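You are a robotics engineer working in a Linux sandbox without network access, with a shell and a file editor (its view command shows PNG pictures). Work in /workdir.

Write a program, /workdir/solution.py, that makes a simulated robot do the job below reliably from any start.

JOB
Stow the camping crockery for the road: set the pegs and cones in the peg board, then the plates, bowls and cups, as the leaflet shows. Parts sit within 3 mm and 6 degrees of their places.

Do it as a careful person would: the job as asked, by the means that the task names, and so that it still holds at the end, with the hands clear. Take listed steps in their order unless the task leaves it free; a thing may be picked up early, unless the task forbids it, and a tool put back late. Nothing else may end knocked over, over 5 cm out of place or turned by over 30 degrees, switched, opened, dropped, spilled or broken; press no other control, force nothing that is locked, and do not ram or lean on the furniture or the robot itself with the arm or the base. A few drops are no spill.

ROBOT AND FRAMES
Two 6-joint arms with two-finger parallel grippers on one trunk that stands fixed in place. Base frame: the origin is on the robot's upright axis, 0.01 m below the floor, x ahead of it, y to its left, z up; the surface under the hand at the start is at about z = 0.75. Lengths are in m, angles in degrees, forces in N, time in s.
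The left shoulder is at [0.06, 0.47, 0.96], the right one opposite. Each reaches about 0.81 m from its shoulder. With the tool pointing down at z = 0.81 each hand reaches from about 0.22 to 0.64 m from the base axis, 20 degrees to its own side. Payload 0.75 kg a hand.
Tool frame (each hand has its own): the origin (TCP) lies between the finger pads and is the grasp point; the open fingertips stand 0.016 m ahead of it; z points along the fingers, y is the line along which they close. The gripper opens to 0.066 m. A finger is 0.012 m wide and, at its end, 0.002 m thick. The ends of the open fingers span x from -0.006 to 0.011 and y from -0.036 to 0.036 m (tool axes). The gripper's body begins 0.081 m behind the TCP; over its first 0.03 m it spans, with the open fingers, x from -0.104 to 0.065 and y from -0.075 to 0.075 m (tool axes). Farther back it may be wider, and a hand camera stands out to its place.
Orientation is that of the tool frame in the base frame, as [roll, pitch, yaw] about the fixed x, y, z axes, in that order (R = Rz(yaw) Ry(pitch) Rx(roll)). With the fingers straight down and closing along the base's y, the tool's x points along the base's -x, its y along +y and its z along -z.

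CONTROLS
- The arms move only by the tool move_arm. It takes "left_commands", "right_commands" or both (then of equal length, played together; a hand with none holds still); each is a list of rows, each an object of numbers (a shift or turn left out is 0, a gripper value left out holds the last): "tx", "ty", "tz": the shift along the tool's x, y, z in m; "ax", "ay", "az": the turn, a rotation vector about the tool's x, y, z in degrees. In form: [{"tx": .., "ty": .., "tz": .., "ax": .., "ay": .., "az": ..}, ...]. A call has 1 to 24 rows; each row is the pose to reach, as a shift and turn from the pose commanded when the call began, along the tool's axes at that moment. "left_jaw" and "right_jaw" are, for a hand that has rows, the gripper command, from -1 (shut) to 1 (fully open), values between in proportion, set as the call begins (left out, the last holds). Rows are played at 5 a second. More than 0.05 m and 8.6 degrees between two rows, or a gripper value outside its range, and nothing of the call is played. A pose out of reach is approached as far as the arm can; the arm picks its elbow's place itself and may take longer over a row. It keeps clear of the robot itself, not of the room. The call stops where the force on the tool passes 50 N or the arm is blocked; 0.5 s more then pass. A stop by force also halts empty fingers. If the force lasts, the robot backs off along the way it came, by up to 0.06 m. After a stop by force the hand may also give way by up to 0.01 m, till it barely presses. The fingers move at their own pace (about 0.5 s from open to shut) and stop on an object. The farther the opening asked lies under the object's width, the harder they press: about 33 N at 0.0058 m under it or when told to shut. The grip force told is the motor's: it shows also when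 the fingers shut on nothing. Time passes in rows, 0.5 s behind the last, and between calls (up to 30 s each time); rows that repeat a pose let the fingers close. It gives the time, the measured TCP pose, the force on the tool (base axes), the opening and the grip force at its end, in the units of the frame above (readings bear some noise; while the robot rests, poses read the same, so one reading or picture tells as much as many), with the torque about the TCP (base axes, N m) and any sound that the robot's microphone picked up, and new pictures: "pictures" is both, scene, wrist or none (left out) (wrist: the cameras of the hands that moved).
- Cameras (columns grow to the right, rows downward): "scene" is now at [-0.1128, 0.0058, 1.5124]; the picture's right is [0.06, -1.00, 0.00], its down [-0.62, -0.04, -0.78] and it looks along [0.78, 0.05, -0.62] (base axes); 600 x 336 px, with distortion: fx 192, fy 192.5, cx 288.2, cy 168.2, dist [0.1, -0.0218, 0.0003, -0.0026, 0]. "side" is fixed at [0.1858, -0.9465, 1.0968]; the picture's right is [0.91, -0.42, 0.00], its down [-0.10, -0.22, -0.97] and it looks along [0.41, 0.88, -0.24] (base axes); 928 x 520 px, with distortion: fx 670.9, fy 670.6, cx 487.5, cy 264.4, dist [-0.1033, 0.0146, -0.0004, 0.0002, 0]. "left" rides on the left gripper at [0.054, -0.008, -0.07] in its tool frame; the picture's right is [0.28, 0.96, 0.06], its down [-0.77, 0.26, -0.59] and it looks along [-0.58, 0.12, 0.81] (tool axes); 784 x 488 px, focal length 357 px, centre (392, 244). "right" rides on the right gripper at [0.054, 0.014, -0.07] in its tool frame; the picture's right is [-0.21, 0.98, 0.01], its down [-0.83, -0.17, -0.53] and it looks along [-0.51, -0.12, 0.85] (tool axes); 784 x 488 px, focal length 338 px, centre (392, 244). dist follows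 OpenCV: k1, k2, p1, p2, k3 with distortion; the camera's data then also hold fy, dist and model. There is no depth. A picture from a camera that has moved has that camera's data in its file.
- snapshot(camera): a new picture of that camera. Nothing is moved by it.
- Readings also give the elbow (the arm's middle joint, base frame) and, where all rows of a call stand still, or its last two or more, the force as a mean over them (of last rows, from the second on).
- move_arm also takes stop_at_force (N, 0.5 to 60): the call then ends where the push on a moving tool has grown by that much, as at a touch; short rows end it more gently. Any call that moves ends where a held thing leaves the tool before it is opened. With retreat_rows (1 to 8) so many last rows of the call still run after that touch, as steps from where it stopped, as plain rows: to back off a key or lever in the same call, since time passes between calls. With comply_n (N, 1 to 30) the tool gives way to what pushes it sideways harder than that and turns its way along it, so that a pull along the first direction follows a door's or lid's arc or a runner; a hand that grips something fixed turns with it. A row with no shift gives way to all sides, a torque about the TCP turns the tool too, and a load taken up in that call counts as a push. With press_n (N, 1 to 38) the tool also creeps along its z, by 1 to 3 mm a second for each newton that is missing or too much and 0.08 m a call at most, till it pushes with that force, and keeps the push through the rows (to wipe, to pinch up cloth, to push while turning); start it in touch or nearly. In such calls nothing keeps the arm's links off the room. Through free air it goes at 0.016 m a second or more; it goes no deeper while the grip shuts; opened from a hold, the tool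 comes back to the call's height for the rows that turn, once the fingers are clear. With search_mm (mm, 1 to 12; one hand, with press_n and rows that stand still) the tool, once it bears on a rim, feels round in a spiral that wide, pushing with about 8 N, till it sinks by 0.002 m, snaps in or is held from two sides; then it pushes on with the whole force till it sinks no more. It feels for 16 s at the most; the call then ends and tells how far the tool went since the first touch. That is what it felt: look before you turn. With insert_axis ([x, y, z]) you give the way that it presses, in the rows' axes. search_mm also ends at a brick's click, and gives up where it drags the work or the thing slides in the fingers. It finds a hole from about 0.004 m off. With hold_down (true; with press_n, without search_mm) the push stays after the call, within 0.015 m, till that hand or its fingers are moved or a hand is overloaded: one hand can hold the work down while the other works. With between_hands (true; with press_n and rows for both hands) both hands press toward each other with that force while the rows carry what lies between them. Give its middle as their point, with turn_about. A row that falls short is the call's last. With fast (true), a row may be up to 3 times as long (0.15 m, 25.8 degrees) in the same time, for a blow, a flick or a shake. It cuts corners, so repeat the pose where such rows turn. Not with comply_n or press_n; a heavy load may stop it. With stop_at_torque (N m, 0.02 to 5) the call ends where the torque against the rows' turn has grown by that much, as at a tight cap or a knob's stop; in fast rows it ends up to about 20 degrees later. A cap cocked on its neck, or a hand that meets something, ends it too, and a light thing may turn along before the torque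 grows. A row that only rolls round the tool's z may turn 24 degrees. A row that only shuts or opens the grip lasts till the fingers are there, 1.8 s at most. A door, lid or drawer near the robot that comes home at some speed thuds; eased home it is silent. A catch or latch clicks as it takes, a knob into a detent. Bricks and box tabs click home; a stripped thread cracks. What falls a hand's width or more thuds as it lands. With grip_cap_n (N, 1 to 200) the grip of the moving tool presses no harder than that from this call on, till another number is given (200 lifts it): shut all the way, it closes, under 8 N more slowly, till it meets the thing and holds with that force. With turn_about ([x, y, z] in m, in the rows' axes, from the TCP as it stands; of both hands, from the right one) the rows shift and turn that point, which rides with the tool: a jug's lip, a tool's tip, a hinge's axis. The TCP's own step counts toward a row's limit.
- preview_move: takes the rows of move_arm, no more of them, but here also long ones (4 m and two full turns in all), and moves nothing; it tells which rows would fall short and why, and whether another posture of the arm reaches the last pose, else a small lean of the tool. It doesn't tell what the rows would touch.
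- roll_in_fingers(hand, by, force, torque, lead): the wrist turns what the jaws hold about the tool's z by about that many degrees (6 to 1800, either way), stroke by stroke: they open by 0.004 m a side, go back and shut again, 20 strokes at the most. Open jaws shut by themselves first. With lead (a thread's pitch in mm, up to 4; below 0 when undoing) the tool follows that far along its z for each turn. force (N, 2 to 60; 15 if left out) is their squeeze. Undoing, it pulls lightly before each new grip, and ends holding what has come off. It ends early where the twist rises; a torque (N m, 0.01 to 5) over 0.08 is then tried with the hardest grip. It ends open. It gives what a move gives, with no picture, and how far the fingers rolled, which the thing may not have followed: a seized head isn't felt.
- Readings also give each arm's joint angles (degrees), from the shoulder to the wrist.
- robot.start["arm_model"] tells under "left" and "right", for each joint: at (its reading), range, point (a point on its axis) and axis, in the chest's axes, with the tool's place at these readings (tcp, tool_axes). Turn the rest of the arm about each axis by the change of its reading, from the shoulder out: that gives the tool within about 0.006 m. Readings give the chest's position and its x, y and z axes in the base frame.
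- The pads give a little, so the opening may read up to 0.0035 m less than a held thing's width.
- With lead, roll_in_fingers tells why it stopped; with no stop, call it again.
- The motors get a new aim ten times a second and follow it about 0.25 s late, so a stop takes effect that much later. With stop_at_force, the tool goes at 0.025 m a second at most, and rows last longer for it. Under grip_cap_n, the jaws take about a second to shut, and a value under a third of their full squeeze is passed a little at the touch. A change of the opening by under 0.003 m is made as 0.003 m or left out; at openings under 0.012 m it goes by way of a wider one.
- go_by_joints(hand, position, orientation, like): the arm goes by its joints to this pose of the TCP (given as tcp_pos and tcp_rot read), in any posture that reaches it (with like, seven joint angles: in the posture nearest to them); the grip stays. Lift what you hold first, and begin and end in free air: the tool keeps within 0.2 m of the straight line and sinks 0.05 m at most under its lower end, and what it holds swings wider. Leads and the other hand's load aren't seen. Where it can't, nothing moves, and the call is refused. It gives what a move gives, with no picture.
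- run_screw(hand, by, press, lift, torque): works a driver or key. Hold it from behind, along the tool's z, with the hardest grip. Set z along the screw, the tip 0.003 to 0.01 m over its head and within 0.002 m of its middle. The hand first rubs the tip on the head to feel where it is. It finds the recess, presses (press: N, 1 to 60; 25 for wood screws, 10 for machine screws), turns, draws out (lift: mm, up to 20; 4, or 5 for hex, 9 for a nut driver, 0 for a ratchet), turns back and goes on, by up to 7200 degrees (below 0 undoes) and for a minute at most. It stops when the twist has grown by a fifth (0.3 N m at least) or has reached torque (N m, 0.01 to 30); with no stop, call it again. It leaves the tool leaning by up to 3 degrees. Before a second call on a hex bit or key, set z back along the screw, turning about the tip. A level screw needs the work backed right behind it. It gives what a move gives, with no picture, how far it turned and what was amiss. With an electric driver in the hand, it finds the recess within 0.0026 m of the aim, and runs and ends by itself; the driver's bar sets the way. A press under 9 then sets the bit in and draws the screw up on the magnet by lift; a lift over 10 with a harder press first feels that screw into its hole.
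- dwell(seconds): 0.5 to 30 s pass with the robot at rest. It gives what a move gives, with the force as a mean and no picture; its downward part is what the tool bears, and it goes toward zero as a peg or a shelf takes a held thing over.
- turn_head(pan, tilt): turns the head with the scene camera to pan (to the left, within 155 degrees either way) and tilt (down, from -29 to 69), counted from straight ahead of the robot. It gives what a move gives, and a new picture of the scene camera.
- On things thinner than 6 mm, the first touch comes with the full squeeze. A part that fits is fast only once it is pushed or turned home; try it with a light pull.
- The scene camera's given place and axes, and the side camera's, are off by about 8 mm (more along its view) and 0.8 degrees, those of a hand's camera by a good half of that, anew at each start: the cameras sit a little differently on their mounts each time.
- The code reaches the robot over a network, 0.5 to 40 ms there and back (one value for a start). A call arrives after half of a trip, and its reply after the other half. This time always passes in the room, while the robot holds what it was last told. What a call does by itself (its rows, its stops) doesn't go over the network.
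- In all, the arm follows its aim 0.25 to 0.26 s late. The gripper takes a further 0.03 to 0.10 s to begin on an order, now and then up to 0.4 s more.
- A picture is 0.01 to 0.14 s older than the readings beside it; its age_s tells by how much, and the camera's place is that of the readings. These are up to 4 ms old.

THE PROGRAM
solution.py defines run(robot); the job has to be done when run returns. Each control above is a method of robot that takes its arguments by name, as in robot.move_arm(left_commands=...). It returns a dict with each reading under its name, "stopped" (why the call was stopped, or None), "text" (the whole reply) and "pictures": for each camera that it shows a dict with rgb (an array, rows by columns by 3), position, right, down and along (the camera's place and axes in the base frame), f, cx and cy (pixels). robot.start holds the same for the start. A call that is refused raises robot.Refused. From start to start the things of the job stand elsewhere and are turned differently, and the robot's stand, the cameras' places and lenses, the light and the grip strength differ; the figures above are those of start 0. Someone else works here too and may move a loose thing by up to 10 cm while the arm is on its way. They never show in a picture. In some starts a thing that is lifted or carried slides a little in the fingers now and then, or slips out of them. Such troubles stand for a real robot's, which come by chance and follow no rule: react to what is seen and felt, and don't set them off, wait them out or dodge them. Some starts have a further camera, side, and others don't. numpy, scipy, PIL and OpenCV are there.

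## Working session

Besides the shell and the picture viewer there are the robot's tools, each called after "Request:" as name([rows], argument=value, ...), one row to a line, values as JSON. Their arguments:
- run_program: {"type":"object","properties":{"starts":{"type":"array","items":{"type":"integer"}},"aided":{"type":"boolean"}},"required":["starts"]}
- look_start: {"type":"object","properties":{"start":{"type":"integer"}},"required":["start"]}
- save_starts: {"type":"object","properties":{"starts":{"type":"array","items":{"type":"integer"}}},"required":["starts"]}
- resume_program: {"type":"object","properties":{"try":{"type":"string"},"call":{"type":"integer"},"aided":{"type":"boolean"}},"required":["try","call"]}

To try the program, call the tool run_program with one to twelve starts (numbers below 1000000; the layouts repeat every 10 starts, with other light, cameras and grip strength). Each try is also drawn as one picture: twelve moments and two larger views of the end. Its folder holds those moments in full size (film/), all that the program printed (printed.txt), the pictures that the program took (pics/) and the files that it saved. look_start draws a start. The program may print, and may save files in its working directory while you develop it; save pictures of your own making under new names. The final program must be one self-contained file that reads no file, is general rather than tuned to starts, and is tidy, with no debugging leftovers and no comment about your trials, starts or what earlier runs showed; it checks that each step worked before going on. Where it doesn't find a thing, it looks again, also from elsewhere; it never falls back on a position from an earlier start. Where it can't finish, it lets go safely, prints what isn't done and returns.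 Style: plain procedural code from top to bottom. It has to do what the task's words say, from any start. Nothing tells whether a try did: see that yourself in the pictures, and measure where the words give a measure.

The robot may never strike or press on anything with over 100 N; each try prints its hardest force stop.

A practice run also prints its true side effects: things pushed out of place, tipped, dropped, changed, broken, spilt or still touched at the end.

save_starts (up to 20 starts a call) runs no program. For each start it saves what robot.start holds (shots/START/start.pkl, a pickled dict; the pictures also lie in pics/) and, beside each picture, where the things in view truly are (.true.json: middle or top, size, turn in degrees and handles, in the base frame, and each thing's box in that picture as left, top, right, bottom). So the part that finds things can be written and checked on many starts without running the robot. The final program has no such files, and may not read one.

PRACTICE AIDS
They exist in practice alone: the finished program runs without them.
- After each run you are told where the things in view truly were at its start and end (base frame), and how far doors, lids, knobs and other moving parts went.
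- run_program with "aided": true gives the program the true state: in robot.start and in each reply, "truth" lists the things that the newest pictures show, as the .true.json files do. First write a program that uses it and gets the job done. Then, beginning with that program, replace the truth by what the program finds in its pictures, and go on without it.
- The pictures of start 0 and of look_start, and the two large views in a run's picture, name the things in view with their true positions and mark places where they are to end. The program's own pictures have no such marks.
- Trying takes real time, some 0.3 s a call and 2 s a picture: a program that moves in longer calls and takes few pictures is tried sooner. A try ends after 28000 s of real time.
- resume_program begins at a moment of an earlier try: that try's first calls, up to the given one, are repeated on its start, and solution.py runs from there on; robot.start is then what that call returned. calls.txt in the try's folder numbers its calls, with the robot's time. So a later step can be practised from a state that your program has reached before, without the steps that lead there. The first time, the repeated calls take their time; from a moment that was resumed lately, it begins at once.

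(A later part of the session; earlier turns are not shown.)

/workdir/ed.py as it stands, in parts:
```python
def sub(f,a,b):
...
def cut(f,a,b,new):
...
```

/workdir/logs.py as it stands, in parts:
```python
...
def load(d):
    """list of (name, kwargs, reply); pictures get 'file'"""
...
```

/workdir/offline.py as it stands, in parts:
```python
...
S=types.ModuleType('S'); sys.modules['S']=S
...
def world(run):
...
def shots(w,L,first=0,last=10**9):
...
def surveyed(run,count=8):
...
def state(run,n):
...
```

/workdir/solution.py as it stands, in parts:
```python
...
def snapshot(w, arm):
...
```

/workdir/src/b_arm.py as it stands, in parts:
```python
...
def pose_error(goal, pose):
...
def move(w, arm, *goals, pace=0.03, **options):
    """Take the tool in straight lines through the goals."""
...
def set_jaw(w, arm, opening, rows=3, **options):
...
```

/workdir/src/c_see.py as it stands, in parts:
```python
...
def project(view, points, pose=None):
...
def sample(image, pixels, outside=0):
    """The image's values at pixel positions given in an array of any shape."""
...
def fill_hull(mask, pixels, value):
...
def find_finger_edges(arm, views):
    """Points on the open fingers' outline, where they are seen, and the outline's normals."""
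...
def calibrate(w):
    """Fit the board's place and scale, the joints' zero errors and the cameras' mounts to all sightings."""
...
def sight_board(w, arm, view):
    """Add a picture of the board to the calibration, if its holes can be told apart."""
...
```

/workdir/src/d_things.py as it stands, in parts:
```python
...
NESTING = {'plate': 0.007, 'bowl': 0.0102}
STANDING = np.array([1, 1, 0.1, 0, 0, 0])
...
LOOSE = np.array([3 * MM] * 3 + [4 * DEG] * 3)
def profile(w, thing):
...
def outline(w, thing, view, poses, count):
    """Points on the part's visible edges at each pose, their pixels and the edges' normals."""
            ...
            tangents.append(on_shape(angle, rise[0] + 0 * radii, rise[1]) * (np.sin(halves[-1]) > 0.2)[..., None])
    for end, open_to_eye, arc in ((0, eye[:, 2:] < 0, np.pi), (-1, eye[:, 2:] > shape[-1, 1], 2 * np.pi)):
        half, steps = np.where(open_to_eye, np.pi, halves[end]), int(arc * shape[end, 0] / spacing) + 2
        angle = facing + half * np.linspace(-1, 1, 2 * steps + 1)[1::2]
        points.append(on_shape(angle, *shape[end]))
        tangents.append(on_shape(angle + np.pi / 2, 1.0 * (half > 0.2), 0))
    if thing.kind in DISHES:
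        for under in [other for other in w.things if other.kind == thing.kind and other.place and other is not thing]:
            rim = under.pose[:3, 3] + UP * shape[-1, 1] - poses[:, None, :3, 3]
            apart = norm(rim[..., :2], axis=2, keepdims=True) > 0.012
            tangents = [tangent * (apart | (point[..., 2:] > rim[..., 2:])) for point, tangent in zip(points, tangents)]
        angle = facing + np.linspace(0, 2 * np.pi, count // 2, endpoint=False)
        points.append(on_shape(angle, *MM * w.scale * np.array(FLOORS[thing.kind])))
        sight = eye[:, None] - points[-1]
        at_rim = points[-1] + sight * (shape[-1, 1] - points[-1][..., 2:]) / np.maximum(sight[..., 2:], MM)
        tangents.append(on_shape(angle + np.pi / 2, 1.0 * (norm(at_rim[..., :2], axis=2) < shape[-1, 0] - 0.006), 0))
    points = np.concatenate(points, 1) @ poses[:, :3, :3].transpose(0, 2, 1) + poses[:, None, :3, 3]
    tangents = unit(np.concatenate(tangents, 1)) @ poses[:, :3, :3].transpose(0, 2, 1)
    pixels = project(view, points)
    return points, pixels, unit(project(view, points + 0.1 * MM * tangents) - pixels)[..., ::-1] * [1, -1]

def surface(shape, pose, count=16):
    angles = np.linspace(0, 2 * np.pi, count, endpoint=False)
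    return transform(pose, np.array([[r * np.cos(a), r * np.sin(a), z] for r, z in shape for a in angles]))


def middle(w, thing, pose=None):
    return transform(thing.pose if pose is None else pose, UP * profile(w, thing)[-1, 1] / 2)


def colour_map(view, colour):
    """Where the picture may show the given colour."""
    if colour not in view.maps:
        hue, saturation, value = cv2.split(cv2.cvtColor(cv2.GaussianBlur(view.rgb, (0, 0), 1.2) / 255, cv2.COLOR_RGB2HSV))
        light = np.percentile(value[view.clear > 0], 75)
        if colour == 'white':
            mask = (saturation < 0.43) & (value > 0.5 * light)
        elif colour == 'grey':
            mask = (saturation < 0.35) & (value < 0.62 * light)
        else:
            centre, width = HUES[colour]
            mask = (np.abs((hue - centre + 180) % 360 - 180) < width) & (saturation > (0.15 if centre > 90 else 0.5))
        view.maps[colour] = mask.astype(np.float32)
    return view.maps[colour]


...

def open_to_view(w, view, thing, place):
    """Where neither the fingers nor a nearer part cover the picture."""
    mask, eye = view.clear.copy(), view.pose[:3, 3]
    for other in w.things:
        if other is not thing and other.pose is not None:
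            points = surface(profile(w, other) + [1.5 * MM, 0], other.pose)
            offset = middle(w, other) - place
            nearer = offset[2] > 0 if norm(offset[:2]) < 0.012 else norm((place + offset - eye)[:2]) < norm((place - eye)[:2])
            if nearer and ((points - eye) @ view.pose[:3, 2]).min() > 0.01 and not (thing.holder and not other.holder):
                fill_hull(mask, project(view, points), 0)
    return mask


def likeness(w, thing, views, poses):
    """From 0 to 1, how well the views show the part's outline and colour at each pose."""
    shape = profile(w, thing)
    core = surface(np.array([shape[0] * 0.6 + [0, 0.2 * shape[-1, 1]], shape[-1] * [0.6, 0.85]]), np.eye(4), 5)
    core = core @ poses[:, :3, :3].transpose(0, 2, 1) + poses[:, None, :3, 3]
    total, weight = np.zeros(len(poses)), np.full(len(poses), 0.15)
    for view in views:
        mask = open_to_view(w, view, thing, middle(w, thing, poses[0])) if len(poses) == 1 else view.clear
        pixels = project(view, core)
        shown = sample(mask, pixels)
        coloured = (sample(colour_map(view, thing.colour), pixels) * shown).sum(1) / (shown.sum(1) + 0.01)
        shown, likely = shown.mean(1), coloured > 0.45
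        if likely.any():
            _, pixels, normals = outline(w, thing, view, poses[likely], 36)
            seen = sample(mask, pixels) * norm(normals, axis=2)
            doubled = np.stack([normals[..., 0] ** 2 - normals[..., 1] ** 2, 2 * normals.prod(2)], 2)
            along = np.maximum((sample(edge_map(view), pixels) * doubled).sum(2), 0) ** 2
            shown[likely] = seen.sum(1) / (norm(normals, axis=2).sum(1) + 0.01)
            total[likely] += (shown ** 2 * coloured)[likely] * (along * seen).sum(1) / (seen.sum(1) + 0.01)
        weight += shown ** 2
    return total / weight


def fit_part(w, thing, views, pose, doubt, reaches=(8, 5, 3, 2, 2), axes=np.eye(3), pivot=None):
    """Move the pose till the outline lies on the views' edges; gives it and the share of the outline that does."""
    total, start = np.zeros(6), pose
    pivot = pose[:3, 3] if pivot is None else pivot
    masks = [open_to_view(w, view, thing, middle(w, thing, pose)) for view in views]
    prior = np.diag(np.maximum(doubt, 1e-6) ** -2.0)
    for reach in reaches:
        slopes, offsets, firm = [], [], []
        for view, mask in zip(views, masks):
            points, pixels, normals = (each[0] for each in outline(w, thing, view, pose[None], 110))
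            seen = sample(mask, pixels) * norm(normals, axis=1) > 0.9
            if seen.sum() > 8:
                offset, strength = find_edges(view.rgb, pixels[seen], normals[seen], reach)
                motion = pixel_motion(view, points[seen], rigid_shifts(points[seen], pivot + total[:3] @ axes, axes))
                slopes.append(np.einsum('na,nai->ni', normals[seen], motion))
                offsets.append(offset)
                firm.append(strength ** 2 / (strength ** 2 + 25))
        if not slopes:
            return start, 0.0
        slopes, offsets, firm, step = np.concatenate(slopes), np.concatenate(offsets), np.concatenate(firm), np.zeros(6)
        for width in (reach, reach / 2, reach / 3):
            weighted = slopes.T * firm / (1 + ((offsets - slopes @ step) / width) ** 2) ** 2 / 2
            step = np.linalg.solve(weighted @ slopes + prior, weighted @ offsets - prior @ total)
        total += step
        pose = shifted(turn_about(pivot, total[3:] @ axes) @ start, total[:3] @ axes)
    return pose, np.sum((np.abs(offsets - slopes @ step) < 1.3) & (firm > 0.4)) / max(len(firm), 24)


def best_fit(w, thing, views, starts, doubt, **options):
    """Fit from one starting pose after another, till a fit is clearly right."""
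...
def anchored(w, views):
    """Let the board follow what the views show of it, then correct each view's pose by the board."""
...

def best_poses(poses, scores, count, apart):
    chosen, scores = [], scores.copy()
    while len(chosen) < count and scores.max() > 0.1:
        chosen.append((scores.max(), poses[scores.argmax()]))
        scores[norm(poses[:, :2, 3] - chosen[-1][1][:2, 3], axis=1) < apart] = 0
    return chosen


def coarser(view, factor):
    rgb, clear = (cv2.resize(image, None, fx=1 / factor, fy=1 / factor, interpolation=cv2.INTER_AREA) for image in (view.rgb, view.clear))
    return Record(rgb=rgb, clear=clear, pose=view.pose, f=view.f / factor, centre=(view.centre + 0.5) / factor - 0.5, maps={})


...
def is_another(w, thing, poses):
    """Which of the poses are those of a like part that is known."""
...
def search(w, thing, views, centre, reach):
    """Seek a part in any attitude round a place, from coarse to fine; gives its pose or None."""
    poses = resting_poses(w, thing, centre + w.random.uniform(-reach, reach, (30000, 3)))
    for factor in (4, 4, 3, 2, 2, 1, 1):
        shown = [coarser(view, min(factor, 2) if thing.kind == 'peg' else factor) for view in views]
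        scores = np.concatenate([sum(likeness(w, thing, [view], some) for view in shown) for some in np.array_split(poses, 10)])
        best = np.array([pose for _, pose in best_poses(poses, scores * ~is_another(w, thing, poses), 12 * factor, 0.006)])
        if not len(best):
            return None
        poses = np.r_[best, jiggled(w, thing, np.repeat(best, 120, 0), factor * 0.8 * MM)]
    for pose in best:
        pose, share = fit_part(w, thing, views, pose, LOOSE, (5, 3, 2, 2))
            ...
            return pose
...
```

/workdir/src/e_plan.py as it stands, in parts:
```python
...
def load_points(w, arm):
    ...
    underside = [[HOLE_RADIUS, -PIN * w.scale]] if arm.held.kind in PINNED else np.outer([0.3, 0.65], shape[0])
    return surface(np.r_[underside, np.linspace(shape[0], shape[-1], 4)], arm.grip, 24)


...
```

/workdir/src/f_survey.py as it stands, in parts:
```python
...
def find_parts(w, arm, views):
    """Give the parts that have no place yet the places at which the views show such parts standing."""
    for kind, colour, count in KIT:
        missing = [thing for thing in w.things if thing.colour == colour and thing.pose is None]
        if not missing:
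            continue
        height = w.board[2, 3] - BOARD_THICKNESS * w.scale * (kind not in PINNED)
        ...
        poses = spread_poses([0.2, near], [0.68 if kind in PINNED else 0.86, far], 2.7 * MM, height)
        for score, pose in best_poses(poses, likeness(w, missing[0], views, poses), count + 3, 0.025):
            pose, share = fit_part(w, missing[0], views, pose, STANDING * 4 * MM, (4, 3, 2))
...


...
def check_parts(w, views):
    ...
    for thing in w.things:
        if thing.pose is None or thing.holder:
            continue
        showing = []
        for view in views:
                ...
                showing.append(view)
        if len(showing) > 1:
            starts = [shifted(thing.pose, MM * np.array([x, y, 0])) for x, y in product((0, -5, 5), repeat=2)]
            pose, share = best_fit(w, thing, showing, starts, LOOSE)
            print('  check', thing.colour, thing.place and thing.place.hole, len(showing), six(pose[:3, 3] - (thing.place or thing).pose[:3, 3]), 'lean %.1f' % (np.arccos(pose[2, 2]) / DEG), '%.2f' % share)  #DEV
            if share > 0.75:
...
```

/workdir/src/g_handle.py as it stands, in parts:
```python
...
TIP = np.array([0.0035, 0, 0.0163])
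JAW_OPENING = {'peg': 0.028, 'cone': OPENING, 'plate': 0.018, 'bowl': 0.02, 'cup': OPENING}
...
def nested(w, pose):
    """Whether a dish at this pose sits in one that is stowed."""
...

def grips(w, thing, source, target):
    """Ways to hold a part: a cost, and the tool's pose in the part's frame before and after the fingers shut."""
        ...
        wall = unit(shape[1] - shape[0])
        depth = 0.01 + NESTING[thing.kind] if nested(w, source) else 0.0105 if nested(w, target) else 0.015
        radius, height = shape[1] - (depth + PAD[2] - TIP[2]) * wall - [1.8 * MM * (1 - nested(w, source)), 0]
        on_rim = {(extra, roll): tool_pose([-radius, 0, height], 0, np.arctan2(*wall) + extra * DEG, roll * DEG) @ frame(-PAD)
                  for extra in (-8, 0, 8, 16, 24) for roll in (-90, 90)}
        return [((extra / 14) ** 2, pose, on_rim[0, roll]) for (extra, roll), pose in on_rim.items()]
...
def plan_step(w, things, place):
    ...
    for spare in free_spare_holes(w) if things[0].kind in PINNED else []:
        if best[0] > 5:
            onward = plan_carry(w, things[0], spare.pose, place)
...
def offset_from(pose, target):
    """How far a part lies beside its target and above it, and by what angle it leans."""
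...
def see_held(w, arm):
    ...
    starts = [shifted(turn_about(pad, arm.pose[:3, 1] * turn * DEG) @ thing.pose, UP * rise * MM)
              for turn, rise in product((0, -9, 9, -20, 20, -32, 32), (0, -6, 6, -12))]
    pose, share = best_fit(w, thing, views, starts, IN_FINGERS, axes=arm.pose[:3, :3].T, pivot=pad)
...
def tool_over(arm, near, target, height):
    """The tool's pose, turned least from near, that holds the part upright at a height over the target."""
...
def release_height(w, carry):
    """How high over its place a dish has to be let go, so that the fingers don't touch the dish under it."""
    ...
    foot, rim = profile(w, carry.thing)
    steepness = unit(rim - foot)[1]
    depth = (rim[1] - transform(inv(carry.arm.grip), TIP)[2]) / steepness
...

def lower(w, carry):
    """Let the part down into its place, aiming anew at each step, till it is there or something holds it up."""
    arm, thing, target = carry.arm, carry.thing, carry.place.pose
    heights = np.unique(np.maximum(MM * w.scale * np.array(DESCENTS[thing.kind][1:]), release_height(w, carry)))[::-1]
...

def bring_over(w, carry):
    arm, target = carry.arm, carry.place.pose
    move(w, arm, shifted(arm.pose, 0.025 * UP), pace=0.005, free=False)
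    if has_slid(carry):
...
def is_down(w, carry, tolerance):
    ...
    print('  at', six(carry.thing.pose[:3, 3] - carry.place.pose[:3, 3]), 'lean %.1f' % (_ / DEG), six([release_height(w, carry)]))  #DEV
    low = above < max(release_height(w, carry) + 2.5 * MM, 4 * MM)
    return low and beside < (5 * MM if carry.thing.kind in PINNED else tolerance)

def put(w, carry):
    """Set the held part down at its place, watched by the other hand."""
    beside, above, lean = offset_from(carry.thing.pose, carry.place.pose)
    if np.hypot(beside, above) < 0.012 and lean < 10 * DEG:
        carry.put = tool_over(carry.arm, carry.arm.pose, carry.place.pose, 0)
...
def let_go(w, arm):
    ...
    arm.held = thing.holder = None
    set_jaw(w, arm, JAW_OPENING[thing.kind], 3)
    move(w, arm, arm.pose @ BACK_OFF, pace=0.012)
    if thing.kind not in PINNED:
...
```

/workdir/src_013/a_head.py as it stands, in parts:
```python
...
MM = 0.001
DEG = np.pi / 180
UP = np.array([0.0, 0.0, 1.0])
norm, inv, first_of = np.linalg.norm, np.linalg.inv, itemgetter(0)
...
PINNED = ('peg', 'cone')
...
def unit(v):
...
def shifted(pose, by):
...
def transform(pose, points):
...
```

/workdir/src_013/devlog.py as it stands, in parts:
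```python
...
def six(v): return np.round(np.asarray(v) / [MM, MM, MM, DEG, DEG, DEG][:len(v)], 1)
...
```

```bash
cd /workdir && for s in 20 22 24; do grep -B3 -e 'REST teal' -e 'REST ora' runs/014_start$s/out.txt | grep -B1 -A2 '  at.*[0-9.]\]$' | grep -v '^--' | cut -c1-120; done; sed -n '/^def finger_points/,+2p' src/c_see.py >/dev/null
```

```text
  held 409 [ 0.4 -0.   0.1  0.  -0.2  0.3] 0.92 0.54 0+2[-0.2  0.2  0.2] 0+7[ 0.2 -0.  -0. ] [2.2]
  at [-0.4 -0.3  3.7] lean 0.4 [2.9]
  put 415 0.91 0.62 2+7[-0.2 -0.2  0.1] 0+7[ 0.4  0.3 -0.4]
  REST teal [0.5 4.7 1.1] lean 3.1 board [ 4.3  1.3 -0.5]
  held 563 [ 0.3 -0.1  0.4  0.1  0.1  0.1] 0.79 0.64 3+8[0.2 0.2 0.2] 0+5[-0.2 -0.1  0.1] [2.8]
  at [ 0.5 -0.4  0.3] lean 0.2 [0.7]
  put 569 1.00 0.71 2+8[0.  0.1 0.4] 4+8[0.1 0.2 0.1]
  REST orange [ 0.3 -0.3 -0.1] lean 0.2 board [ 3.4  1.6 -0.5]
  held 390 [-0.  -0.  -0.2 -0.3 -0.  -0.1] 0.89 0.51 0+3[-0.1 -0.3 -0.4] 0+7[-0.2  0.1  0.6] [2.5]
  at [ 0.2 -0.1  6.1] lean 0.2 [6.]
  put 396 0.92 0.59 3+9[-0.6  0.   0. ] 0+7[0.1 0.  0.7]
  REST teal [0.8 3.6 1.4] lean 2.2 board [3.8 0.4 0.1]
  held 526 [-0.  -0.1  0.1  0.1  0.   0. ] 0.88 0.51 2+7[ 0.2 -0.5  0.1] 0+3[-0.  -0.2 -0.5] [2.5]
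  at [ 0.4 -0.   1.9] lean 0.1 [1.2]
  put 532 0.99 0.67 3+6[-0.1 -0.2  0.2] 2+7[0.  0.3 0. ]
  REST orange [-5.1  5.6 -0. ] lean 0.1 board [4.3 0.9 0. ]
  held 433 [ 0.3 -0.1 -0.7  0.   0.3  0.1] 0.93 0.60 0+2[ 0.  -0.1  0.2] 0+6[ 0.5  0.3 -0.3] [2.4]
  at [-0.3 -0.1  5.1] lean 0.2 [6.6]
  put 439 0.91 0.62 3+8[ 0.2 -0.   0.1] 0+6[ 0.   0.2 -0.4]
  REST teal [-2.7  2.5  0.2] lean 1.1 board [ 1.3  1.1 -0.2]
  held 538 [-0.  -0.1  0.1 -0.1  0.   0. ] 0.93 0.65 4+8[-0.3  0.6  0.8] 0+5[ 0.  -0.3 -0. ] [2.4]
  at [ 0.3 -0.7  2.2] lean 0.3 [1.7]
  put 544 0.99 0.70 4+9[-0.1  0.   0.9] 3+9[-0.2  0.7 -0.1]
  REST orange [ 0.5 -1.2 -0.4] lean 0.2 board [ 0.5  1.5 -0.1]
```

```bash
cd /workdir && grep 'CHECKPOINT.*[te][ae][l]\|CHECKPOINT.*orange' runs/014_start22/out.txt | tr '\n' ' '; python3 crop.py 4 390 runs/014_start22/m0390_r.jpg runs/014_start22/m0396_r.jpg runs/014_start22/m0526_l.jpg runs/014_start22/m0532_l.jpg; python3 - <<'E'
import logs
L=logs.load('/workdir/runs/014_start22')
for i in range(520,533):
    n,k,r=L[i]
    if n=='move_arm': h='left' if 'left_commands' in k else 'right'; print(i,h,len(k[h+'_commands']),r[h+'_tcp_pos'],r[h+'_tcp_rot'],r[h+'_finger_gap'],r[h+'_joint angles'])
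E
```

```text
CHECKPOINT 328 teal CHECKPOINT 357 teal CHECKPOINT 396 teal CHECKPOINT 456 teal CHECKPOINT 476 orange CHECKPOINT 502 orange CHECKPOINT 532 orange 521 right 1 [0.5042, -0.1679, 0.8217] [160.7, 1.6, 133.3] 0.0025 [33.6, 34.6, 0.0, 88.4, 2.9, 37.9, 77.9]
522 right 1 [0.5047, -0.1681, 0.8234] [160.2, 1.8, 133.2] 0.0025 [33.6, 34.3, 0.0, 88.6, 2.7, 37.3, 78.2]
523 right 2 [0.504, -0.167, 0.8225] [160.3, 1.9, 133.2] 0.0025 [33.8, 34.4, 0.0, 88.6, 2.4, 37.3, 78.5]
524 right 1 [0.5038, -0.1668, 0.8221] [160.4, 1.9, 133.2] 0.0025 [33.8, 34.5, 0.0, 88.6, 2.4, 37.3, 78.5]
527 right 3 [0.5035, -0.1664, 0.8222] [160.3, 1.7, 133.3] 0.0194 [33.8, 34.4, 0.0, 88.6, 2.8, 37.3, 78.2]
528 right 8 [0.492, -0.1771, 0.8654] [160.3, 1.7, 133.3] 0.0194 [33.4, 27.7, 0.0, 91.2, 2.8, 41.5, 78.0]
529 right 1 [0.4916, -0.177, 0.8654] [160.4, 1.5, 133.2] 0.0659 [33.4, 27.7, 0.0, 91.2, 2.9, 41.6, 78.1]
530 right 20 [0.4688, -0.1785, 0.9229] [-177.9, 19.0, -143.1] 0.0659 [36.2, 19.9, 0.0, 91.7, -2.5, 49.5, 0.9]
```

View /workdir/v/a.png

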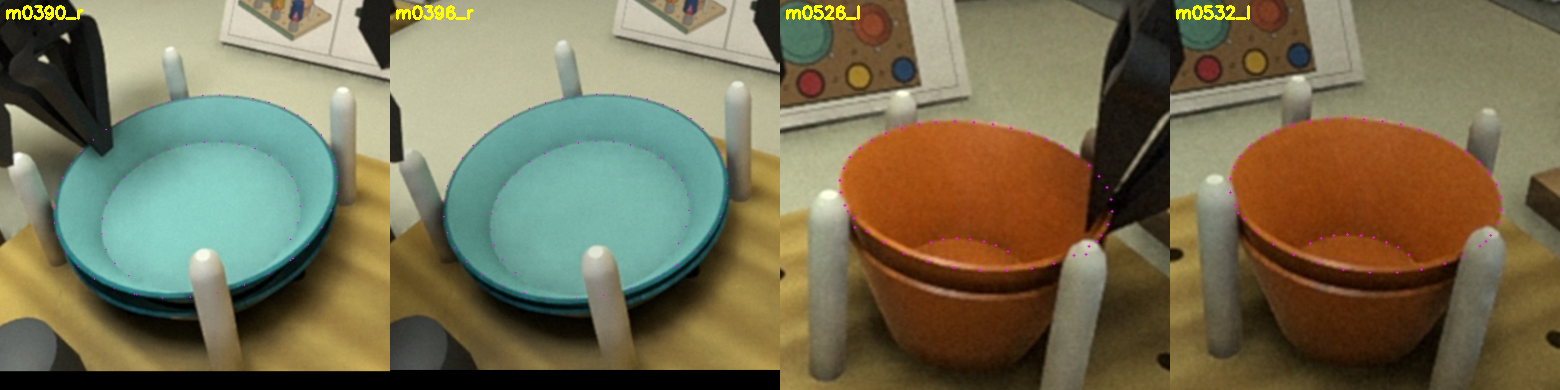

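```bash
cd /workdir && cat > replay.py <<'E'
import logs,sys
# usage: replay.py rundir first last camera : replays the moves with a picture after each
d,a,b,cam=sys.argv[1],int(sys.argv[2]),int(sys.argv[3]),sys.argv[4]
L=logs.load(d); calls=[(i,L[i][1]) for i in range(a,b+1) if L[i][0]=='move_arm']
open('solution.py','w').write('''import cv2
def run(robot):
    def shot(n): cv2.imwrite('r%%s.png'%%n, robot.snapshot(camera=%r)['pictures'][%r]['rgb'][::-1,::-1,::-1])
    shot('000')
    for i,k in %r:
        robot.move_arm(**k); shot(i)
'''%(cam,cam,calls))
E
python3 replay.py runs/014_start22 527 530 left
```

```text
(no output)
```

Request:
resume_program(try="014_start22", call=526)

```text
start 22: the program ran to its end; ended at 760 s after 9 calls; force stops 0; side effects: none; picture: runs/015_start22/film.png
truly, at the start (base frame, m): 
truly, at the end (base frame, m):
```

```bash
cd /workdir && cat > strip.py <<'E'
import sys,cv2,numpy as np,glob
x,y,h=map(int,sys.argv[1:4]); ims=[]
for f in sys.argv[4:]:
    im=cv2.resize(cv2.imread(f)[y-h:y+h,x-h:x+h],(310,310),interpolation=cv2.INTER_CUBIC); cv2.line(im,(155,0),(155,310),(255,0,255)); cv2.putText(im,f.split('/')[-1],(5,18),0,.5,(0,255,255),1); ims.append(im)
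cv2.imwrite('v/a.png',np.hstack(ims))
E
python3 strip.py 392 305 85 runs/015_start22/r*.png
```

```text
(no output)
```

View /workdir/v/a.png

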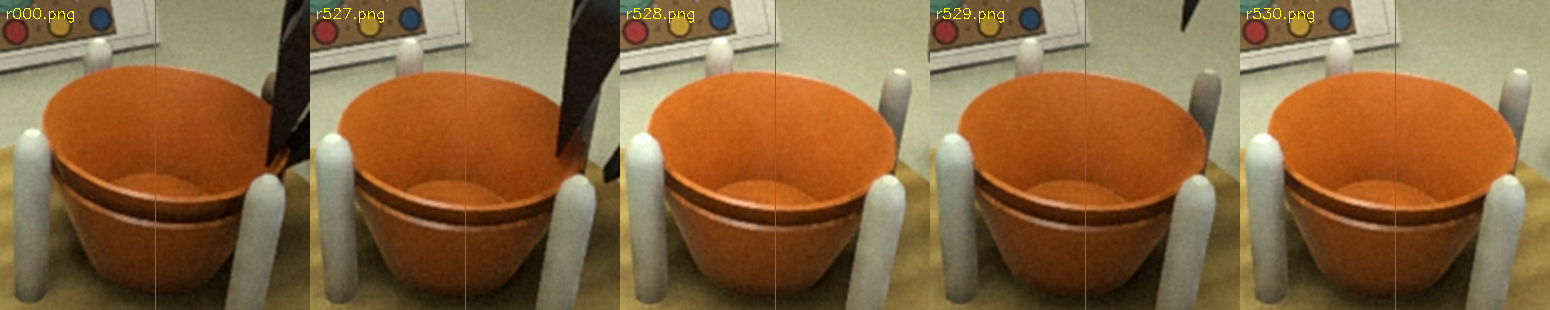

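```bash
cd /workdir && cat > solution.py <<'E'
import cv2
def run(robot):
    def shot(n): cv2.imwrite('r%s.png'%n, robot.snapshot(camera='left')['pictures']['left']['rgb'][::-1,::-1,::-1])
    shot(0)
    for i,k in enumerate([dict(right_jaw=-1,grip_cap_n=8),dict(right_jaw=-1,grip_cap_n=1),dict(right_jaw=-0.8),dict(right_jaw=-0.4)]):
        r=robot.move_arm(right_commands=[{'tx':0}]*4,**k); shot(i+1); print(r['right_finger_gap'],r['right_gripper_force'],r['time_s'])
E
```

```text
(no output)
```

Request:
resume_program(try="014_start22", call=526)

```text
start 22: the program ran to its end; ended at 757 s after 9 calls; force stops 0; side effects: the hand isn't clear of crock bowl0; picture: runs/016_start22/film.png
truly, at the start (base frame, m): 
truly, at the end (base frame, m): 
0.0032 8.3 750.9
0.0036 3.1 752.8
0.0068 0.0 755.2
0.0202 0.1 756.7
```

```bash
cd /workdir && python3 strip.py 392 305 85 runs/016_start22/r*.png
```

```text
(no output)
```

View /workdir/v/a.png

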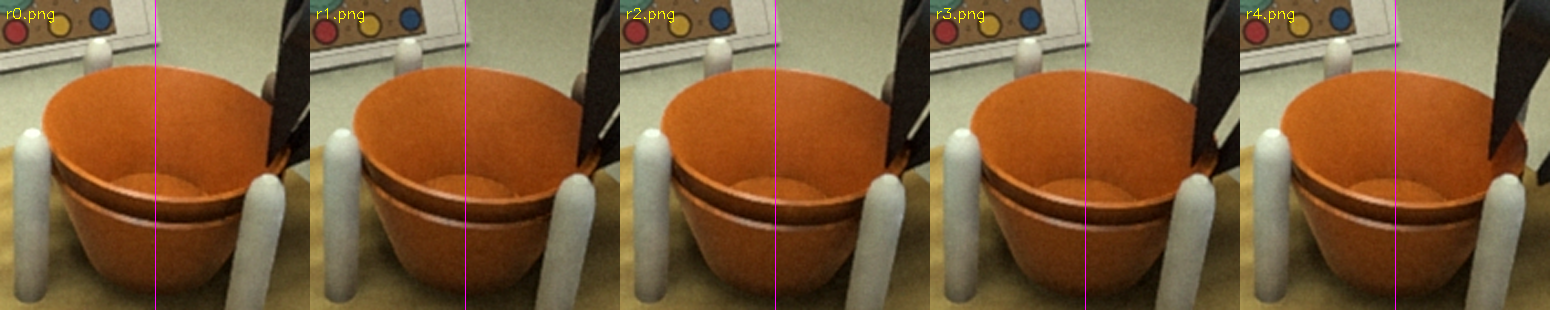

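```bash
cd /workdir && cat > solution.py <<'E'
import cv2
def run(robot):
    def shot(n): cv2.imwrite('r%s.png'%n, robot.snapshot(camera='right')['pictures']['right']['rgb'][::-1,::-1,::-1])
    shot(0)
    for i,k in enumerate([dict(left_jaw=-1,grip_cap_n=1),dict(left_jaw=-0.8),dict(left_jaw=-0.45)]):
        r=robot.move_arm(left_commands=[{'tx':0}]*3,**k); shot(i+1); print(r['left_finger_gap'],r['left_gripper_force'],r['time_s'])
E
```

```text
(no output)
```

Request:
resume_program(try="014_start22", call=390)

```text
start 22: the program ran to its end; ended at 591 s after 7 calls; force stops 0; side effects: crock plate0 is still touched; crock plate1 is still touched; picture: runs/017_start22/film.png
truly, at the start (base frame, m): 
truly, at the end (base frame, m): 
0.0032 3.2 587.5
0.0065 0.1 589.5
0.018 0.0 590.9
```

```bash
cd /workdir && cat > an24.py <<'E'
from offline import *
w,L=state('runs/014_start22',396)
v=[v for v in shots(w,L,389,390) if v.arm.name=='right'][0]
t=[t for t in w.things if t.colour=='teal' and not t.place][0]; place=[p for p in w.places if p.colour=='teal'][1]
S.anchored(w,[v])
for f in sorted(glob.glob(sys.argv[1]+'/r?.png')):
    v.rgb=cv2.imread(f)[::-1,::-1,::-1].astype(np.float32)
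    p,s=S.best_fit(w,t,[v],[S.shifted(place.pose,S.UP*z) for z in (0,.003,.006)],S.LOOSE)
    print(S.six(S.pose_error(p,place.pose)),s)
E
python3 an24.py runs/017_start22
```

```text
[ 0.2 -0.1  6.   0.2 -0.  -0. ] 0.9285714285714286
[-0.3 -0.1  2.4  1.2  0.2  0. ] 0.9035087719298246
[ 1.5  0.5  1.   0.2 -0.7  0. ] 0.8584070796460177
[ 0.9  1.8  2.3 -0.5  0.2 -0. ] 0.9026548672566371
```

```bash
cd /workdir && cat > solution.py <<'E'
import cv2
def run(robot):
    def shot(n): cv2.imwrite('r%s.png'%n, robot.snapshot(camera='right')['pictures']['right']['rgb'][::-1,::-1,::-1])
    still=[{'tx':0}]*3
    for i,(rows,k) in enumerate([(still,dict(left_jaw=-1,grip_cap_n=1)),(still,dict(left_jaw=-0.76)),([{'tz':-.002},{'tz':-.004},{'tz':-.007},{'tz':-.01}],{}),([{'tz':-.002},{'tz':-.004},{'tz':-.007}],{}),([{'tz':-.005},{'tz':-.012},{'tz':-.025}],{})]):
        r=robot.move_arm(left_commands=rows,**k); shot(i+1); print(r['left_finger_gap'],r['left_tcp_pos'])
        if i<2: cv2.imwrite('l%s.png'%i, robot.snapshot(camera='left')['pictures']['left']['rgb'][::-1,::-1,::-1])
E
```

```text
(no output)
```

Request:
resume_program(try="014_start22", call=390)

```text
start 22: the program ran to its end; ended at 593 s after 12 calls; force stops 0; side effects: crock plate0 is still touched; crock plate1 is still touched; picture: runs/018_start22/film.png
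truly, at the start (base frame, m): 
truly, at the end (base frame, m): 
0.0032 [0.5574, 0.1118, 0.8012]
0.0083 [0.5565, 0.1102, 0.8034]
0.0079 [0.5542, 0.1134, 0.8023]
0.0079 [0.5527, 0.1177, 0.8023]
0.0083 [0.5492, 0.1272, 0.8206]
```

```bash
cd /workdir && python3 an24.py runs/018_start22; python3 strip.py 392 260 110 runs/018_start22/l?.png
```

```text
[-0.3 -0.1  2.4  1.2  0.2  0. ] 0.9035087719298246
[ 0.4 -0.1  2.2  1.5 -0.1 -0. ] 0.9122807017543859
[-1.1  3.1  2.3  0.9  0.1  0. ] 0.9203539823008849
[-1.9  7.4  2.4  0.7  0.3 -0. ] 0.9375
[ 1.   0.9 -0.6 -2.5  2.2 -0. ] 0.3119266055045872
```

View /workdir/v/a.png

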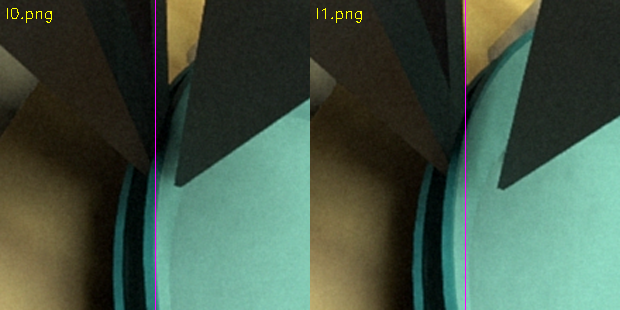

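```bash
cd /workdir && cat > an25.py <<'E'
from offline import *
import io,contextlib
with contextlib.redirect_stdout(io.StringIO()): w,L,V=surveyed('runs/014_start23')
ims=[]
c=np.array([.45,.27,.79])
for v in V['left'][:8]:
    p=S.project(v,c[None])[0]
    if S.sample(v.clear,p[None])[0]<.5: continue
    m=S.colour_map(v,'white'); im=v.rgb.astype(np.uint8)[:,:,::-1]
    M=np.float32([[-1.3,0,155+1.3*p[0]],[0,-1.3,155+1.3*p[1]]])
    ims.append(np.vstack([cv2.warpAffine(x,M,(310,310)) for x in (im,(np.dstack([m,m,m*v.clear])*255).astype(np.uint8))]))
cv2.imwrite('v/a.png',np.hstack(ims[:5]))
E
python3 an25.py
```

```text
(no output)
```

View /workdir/v/a.png

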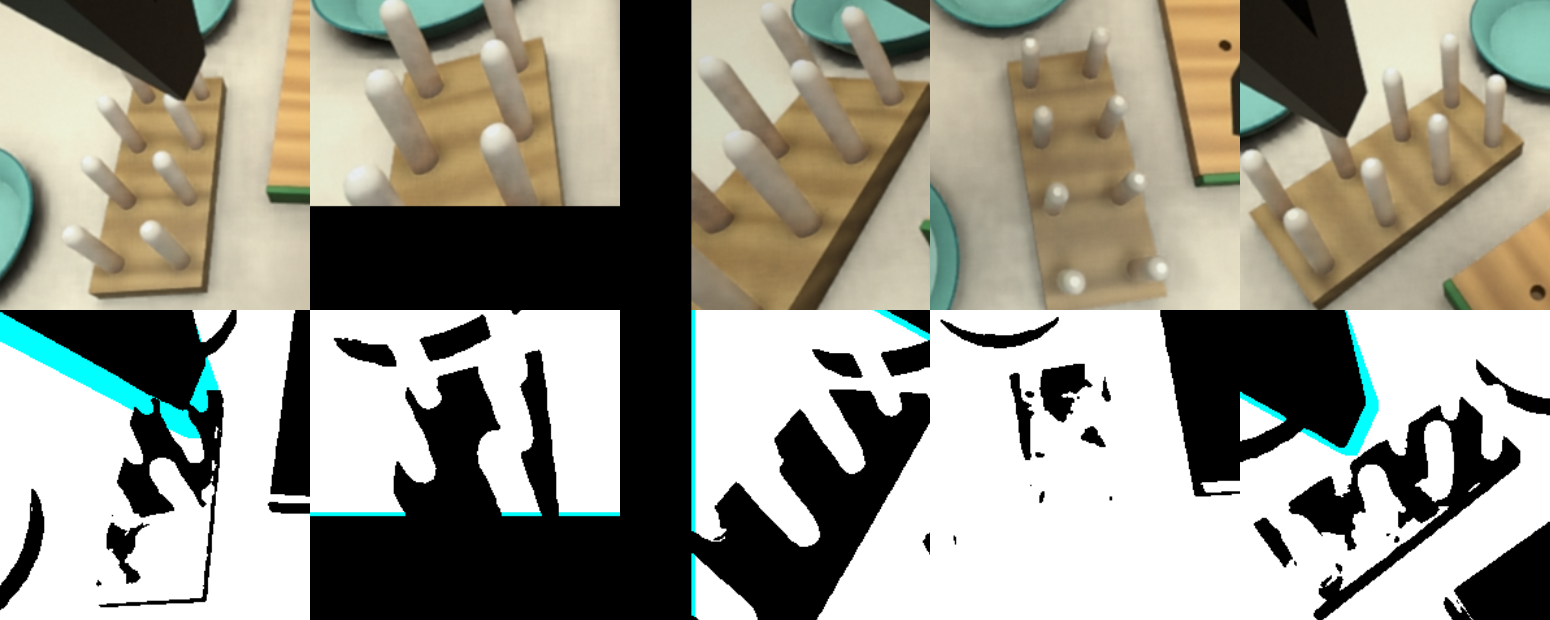

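```bash
cd /workdir && python3 - <<'E'
from ed import *
d='src/d_things.py'; g='src/g_handle.py'; f='src/f_survey.py'
cut(d,"            rim = under.pose[:3, 3] + UP","        angle = facing + np.linspace(0, 2","""            apart = norm(under.pose[:2, 3] - poses[:, :2, 3], axis=1)[:, None, None] > 0.02
            tangents = [tangent * (apart | (point[..., 2:] > shape[-1, 1] - NESTING[thing.kind])) for point, tangent in zip(points, tangents)]
""")
sub(d,"mask = (saturation < 0.43) & (value > 0.5 * light)","mask = (saturation < 0.48) & (value > 0.36 * light)")
cut(d,'def open_to_view(','def likeness(','''def skin(w, thing, pose, margin=0.0):
    """Points all over the part's side."""
    shape = profile(w, thing)
    heights = np.linspace(0, shape[-1, 1], 7)
    return surface(np.c_[np.interp(heights, shape[:, 1], shape[:, 0]) + margin, heights], pose)


def open_to_view(w, view, thing, pose):
    """Where neither the fingers nor a nearer part cover a part at this pose."""
    mask, eye, own = view.clear.copy(), view.pose[:3, 3], skin(w, thing, pose)
    for other in w.things:
        if other is not thing and other.pose is not None:
            points = skin(w, other, other.pose, 1.5 * MM)
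            offset = points.mean(0) - own.mean(0)
            if norm(offset[:2]) < 0.012 or points[:, 2].min() > own[:, 2].max() or points[:, 2].max() < own[:, 2].mean():
                nearer = offset[2] > 0
            else:
                nearer = norm((points.mean(0) - eye)[:2]) < norm((own.mean(0) - eye)[:2])
            ahead = points[(points - eye) @ view.pose[:3, 2] > 0.003]
            if nearer and len(ahead):
                fill_hull(mask, project(view, ahead), 0)
    return mask


def showing(w, thing, views, pose):
    """The views that show most of a part at this pose from near by."""
    chosen = []
    for view in views:
        _, pixels, normals = (each[0] for each in outline(w, thing, view, pose[None], 40))
        edge = norm(normals, axis=1)
        if sample(open_to_view(w, view, thing, pose), pixels) @ edge > 0.55 * edge.sum() and norm((view.pose - pose)[:3, 3]) < 0.5:
            chosen.append(view)
    return chosen


''')
sub(d,"mask = open_to_view(w, view, thing, middle(w, thing, poses[0])) if","mask = open_to_view(w, view, thing, poses[0]) if")
sub(d,"open_to_view(w, view, thing, middle(w, thing, pose)) for","open_to_view(w, view, thing, pose) for")
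sub(d,'''outline and colour at each pose."""
''','''outline and colour at each pose."""
    if len(poses) > 3000:
        return np.concatenate([likeness(w, thing, views, some) for some in np.array_split(poses, len(poses) // 2000 + 1)])
''')
sub(d,"scores = np.concatenate([sum(likeness(w, thing, [view], some) for view in shown) for some in np.array_split(poses, 10)])","scores = sum(likeness(w, thing, [view], poses) for view in shown)")
sub(d,"view.maps[colour] = mask.astype(np.float32)","view.maps[colour] = mask.astype(np.uint8)")
cut(d,'def surface(','def middle(','''def surface(shape, pose, count=24):
    angles = np.linspace(0, 2 * np.pi, count, endpoint=False)
    return transform(pose, (shape[:, None, [0, 0, 1]] * np.c_[np.cos(angles), np.sin(angles), np.ones(count)]).reshape(-1, 3))


''')
cut(d,'def best_poses(','def coarser(','''def best_poses(poses, scores, count, apart):
    chosen, scores = [], scores.copy()
    while len(chosen) < count and scores.max() > 0.1:
        chosen.append(poses[scores.argmax()])
        scores[norm(poses[:, :2, 3] - chosen[-1][:2, 3], axis=1) < apart] = 0
    return np.array(chosen)


''')
sub(d,"best = np.array([pose for _, pose in best_poses(poses, scores * ~is_another(w, thing, poses), 12 * factor, 0.006)])","best = best_poses(poses, scores * ~is_another(w, thing, poses), 12 * factor, 0.006)")
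cut(f,'        for score, pose in best_poses(','            if not missing:\n                break','''        for pose in best_poses(poses, likeness(w, missing[0], coarse, poses), 2 * count + 4, 0.025):
            pose, share = fit_part(w, missing[0], views, pose, STANDING * 4 * MM, (5, 3, 2))
            score = likeness(w, missing[0], views, pose[None])[0]
            taken = any(norm(thing.pose[:2, 3] - pose[:2, 3]) < 0.02 for thing in w.things if thing.pose is not None)
            if score > 0.15 and not taken: print('  cand', colour, six(pose[:3, 3]), '%.2f %.2f' % (score, share))  #DEV
            if score > 0.2 and share > 0.72 and not taken:
                missing.pop().pose = pose
''')
sub(f,'''show such parts standing."""
''','''show such parts standing."""
    coarse = [coarser(view, 2) for view in views]
''')
cut(f,'''        if thing.pose is None or thing.holder:
            continue
        showing = []''','''            print('  check''','''        chosen = [] if thing.pose is None or thing.holder else showing(w, thing, views, thing.pose)
        if len(chosen) > 1:
            starts = [shifted(thing.pose, MM * np.array([x, y, 0])) for x, y in product((0, -5, 5), repeat=2)]
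            pose, share = best_fit(w, thing, chosen, starts, LOOSE)
''')
sub(f,"len(showing)","len(chosen)")
sub('src/e_plan.py',"    return surface(np.r_[underside, np.linspace(shape[0], shape[-1], 4)], arm.grip, 24)","    return np.r_[surface(np.array(underside), arm.grip), skin(w, arm.held, arm.grip)]")
sub(g,"depth = 0.01 + NESTING[thing.kind] if nested(w, source) else 0.0105 if nested(w, target) else 0.015","depth = 0.013 + NESTING[thing.kind] if nested(w, source) else 0.0115 if nested(w, target) else 0.019")
sub(g,"for extra in (-8, 0, 8, 16, 24) for roll","for extra in ([0] if is_near(source, target) else [-8, 0, 8, 16, 24]) for roll")
sub(g,"def grips(w,",'''def is_near(pose, target):
    return norm((pose - target)[:3, 3]) < 0.012 and pose[2, 2] > np.cos(10 * DEG)


def grips(w,''')
cut(g,"    beside, above, lean = offset_from(carry.thing.pose, carry.place.pose)\n    if np.hypot","    else:\n        bring_over(w, carry)\n    watch","""    if is_near(carry.thing.pose, carry.place.pose):
        carry.put = tool_over(carry.arm, carry.arm.pose, carry.place.pose, 0)
        move(w, carry.arm, shifted(carry.arm.pose, 0.006 * UP), pace=0.003, free=False)
""")
sub(g,"for turn, rise in product((0, -9, 9, -20, 20, -32, 32), (0, -6, 6, -12))]","for turn, rise in product((0, -10, 10, -22, 22, -36, 36), (0, -5, -10, -15, -20, -25, 5))]")
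cut(g,"    steepness = unit(rim - foot)[1]","\n\ndef lower","""    wall, tip = unit(rim - foot), transform(inv(carry.arm.grip), TIP)
    depth = (rim - [norm(tip[:2]), tip[2]]) @ wall
    return (depth + 3 * MM) / wall[1] - NESTING[carry.thing.kind] * w.scale
""")
cut(g,"    low = above < max(release","\n\ndef put(","""    height = release_height(w, carry)
    return height - 1.5 * MM < above < max(height + 2.5 * MM, 4 * MM) and beside < (5 * MM if carry.thing.kind in PINNED else tolerance)
""")
sub(g,"    set_jaw(w, arm, JAW_OPENING[thing.kind], 3)\n","    set_jaw(w, arm, 0, grip_cap_n=1)\n    set_jaw(w, arm, JAW_OPENING[thing.kind])\n")
sub(g,"        if best[0] > 5:","        if best[0] > 3:")
E
cat > reg.py <<'E'
from offline import *
import io,contextlib,time,resource
for run in sorted(sum((glob.glob('runs/%s*'%a) for a in sys.argv[1:]),[])):
    o=io.StringIO(); t0=time.time()
    with contextlib.redirect_stdout(o):
        w,L=world(run); V={'left':[],'right':[]}
        for v in shots(w,L,0,40):
            arm=v.arm; V[arm.name].append(v)
            if len(V[arm.name])<=8: S.sight_board(w,arm,v)
            if len(V[arm.name])==8:
                for _ in range(2): arm.finger_edges=S.find_finger_edges(arm,V[arm.name]); S.calibrate(w)
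        if len(V['right'])<8: continue
        w.things=[S.Record(kind=k,colour=c,pose=None,holder=None,place=None) for k,c,n in S.KIT for _ in range(n)]
        for arm in w.arms: S.find_parts(w,arm,S.anchored(w,V[arm.name][:8]))
    C=[(l.split()[1],float(l.split()[-2]),float(l.split()[-1])) for l in o.getvalue().split('\n') if 'cand' in l]
    T=[c for c in C if c[1]>.2 and c[2]>.72]; F=[c for c in C if c not in T]
    print(run[5:],'missing',[t.colour for t in w.things if t.pose is None],'low',min(T,key=lambda c:c[1]),min(T,key=lambda c:c[2]),'false',max(F,key=lambda c:c[2],default=0),'sight',[len(a.sightings) for a in w.arms],'cost %.0f %.0fs'%(w.fit.cost,time.time()-t0))
print(resource.getrusage(resource.RUSAGE_SELF).ru_maxrss/1e3)
E
python3 reg.py 014 & python3 reg.py 013 > v/r13.txt; wait; cat v/r13.txt; grep -h '  check' runs/014_start2[02]/out.txt | awk '$NF<0.8 || $(NF-1)>1.5'
```

```text
014_start20 missing [] low ('white', 0.41, 0.96) ('orange', 0.55, 0.84) false ('white', 0.16, 0.3) sight [7, 7] cost 177 16s
014_start21 missing [] low ('orange', 0.46, 0.93) ('teal', 0.62, 0.91) false 0 sight [8, 8] cost 153 15s
014_start22 missing [] low ('white', 0.29, 0.96) ('white', 0.48, 0.9) false ('white', 0.2, 0.68) sight [8, 7] cost 160 16s
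014_start23 missing ['white'] low ('white', 0.32, 0.9) ('orange', 0.57, 0.82) false ('white', 0.26, 0.5) sight [7, 7] cost 197 18s
014_start24 missing [] low ('white', 0.34, 0.93) ('white', 0.47, 0.82) false ('white', 0.34, 0.61) sight [7, 8] cost 183 15s
014_start25 missing ['white'] low ('white', 0.44, 0.95) ('teal', 0.52, 0.86) false ('white', 0.23, 0.68) sight [8, 8] cost 150 18s
014_start26 missing [] low ('white', 0.46, 0.96) ('orange', 0.62, 0.91) false ('white', 0.28, 0.62) sight [8, 7] cost 125 15s
014_start27 missing [] low ('white', 0.54, 0.99) ('teal', 0.61, 0.89) false 0 sight [7, 8] cost 170 16s
014_start28 missing [] low ('blue', 0.45, 0.96) ('teal', 0.63, 0.93) false ('grey', 0.15, 0.5) sight [8, 8] cost 154 17s
014_start29 missing [] low ('white', 0.57, 0.98) ('orange', 0.57, 0.92) false ('orange', 0.17, 0.54) sight [8, 7] cost 120 17s
1330.392
013_start1 missing [] low ('teal', 0.45, 0.91) ('orange', 0.53, 0.89) false 0 sight [6, 8] cost 150 16s
013_start11 missing [] low ('white', 0.38, 0.94) ('teal', 0.49, 0.83) false ('white', 0.16, 0.4) sight [7, 6] cost 123 15s
013_start12 missing [] low ('white', 0.37, 0.97) ('white', 0.48, 0.88) false ('white', 0.21, 0.42) sight [7, 8] cost 141 16s
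013_start17 missing [] low ('white', 0.37, 0.94) ('orange', 0.57, 0.89) false ('grey', 0.16, 0.64) sight [8, 7] cost 160 16s
013_start19 missing [] low ('white', 0.44, 0.98) ('orange', 0.55, 0.85) false ('white', 0.18, 0.69) sight [7, 7] cost 132 16s
013_start7 missing [] low ('orange', 0.45, 0.86) ('orange', 0.45, 0.86) false 0 sight [7, 8] cost 169 16s
013_start9 missing [] low ('white', 0.46, 0.95) ('teal', 0.63, 0.93) false ('orange', 0.15, 0.57) sight [7, 8] cost 105 17s
884.8
```

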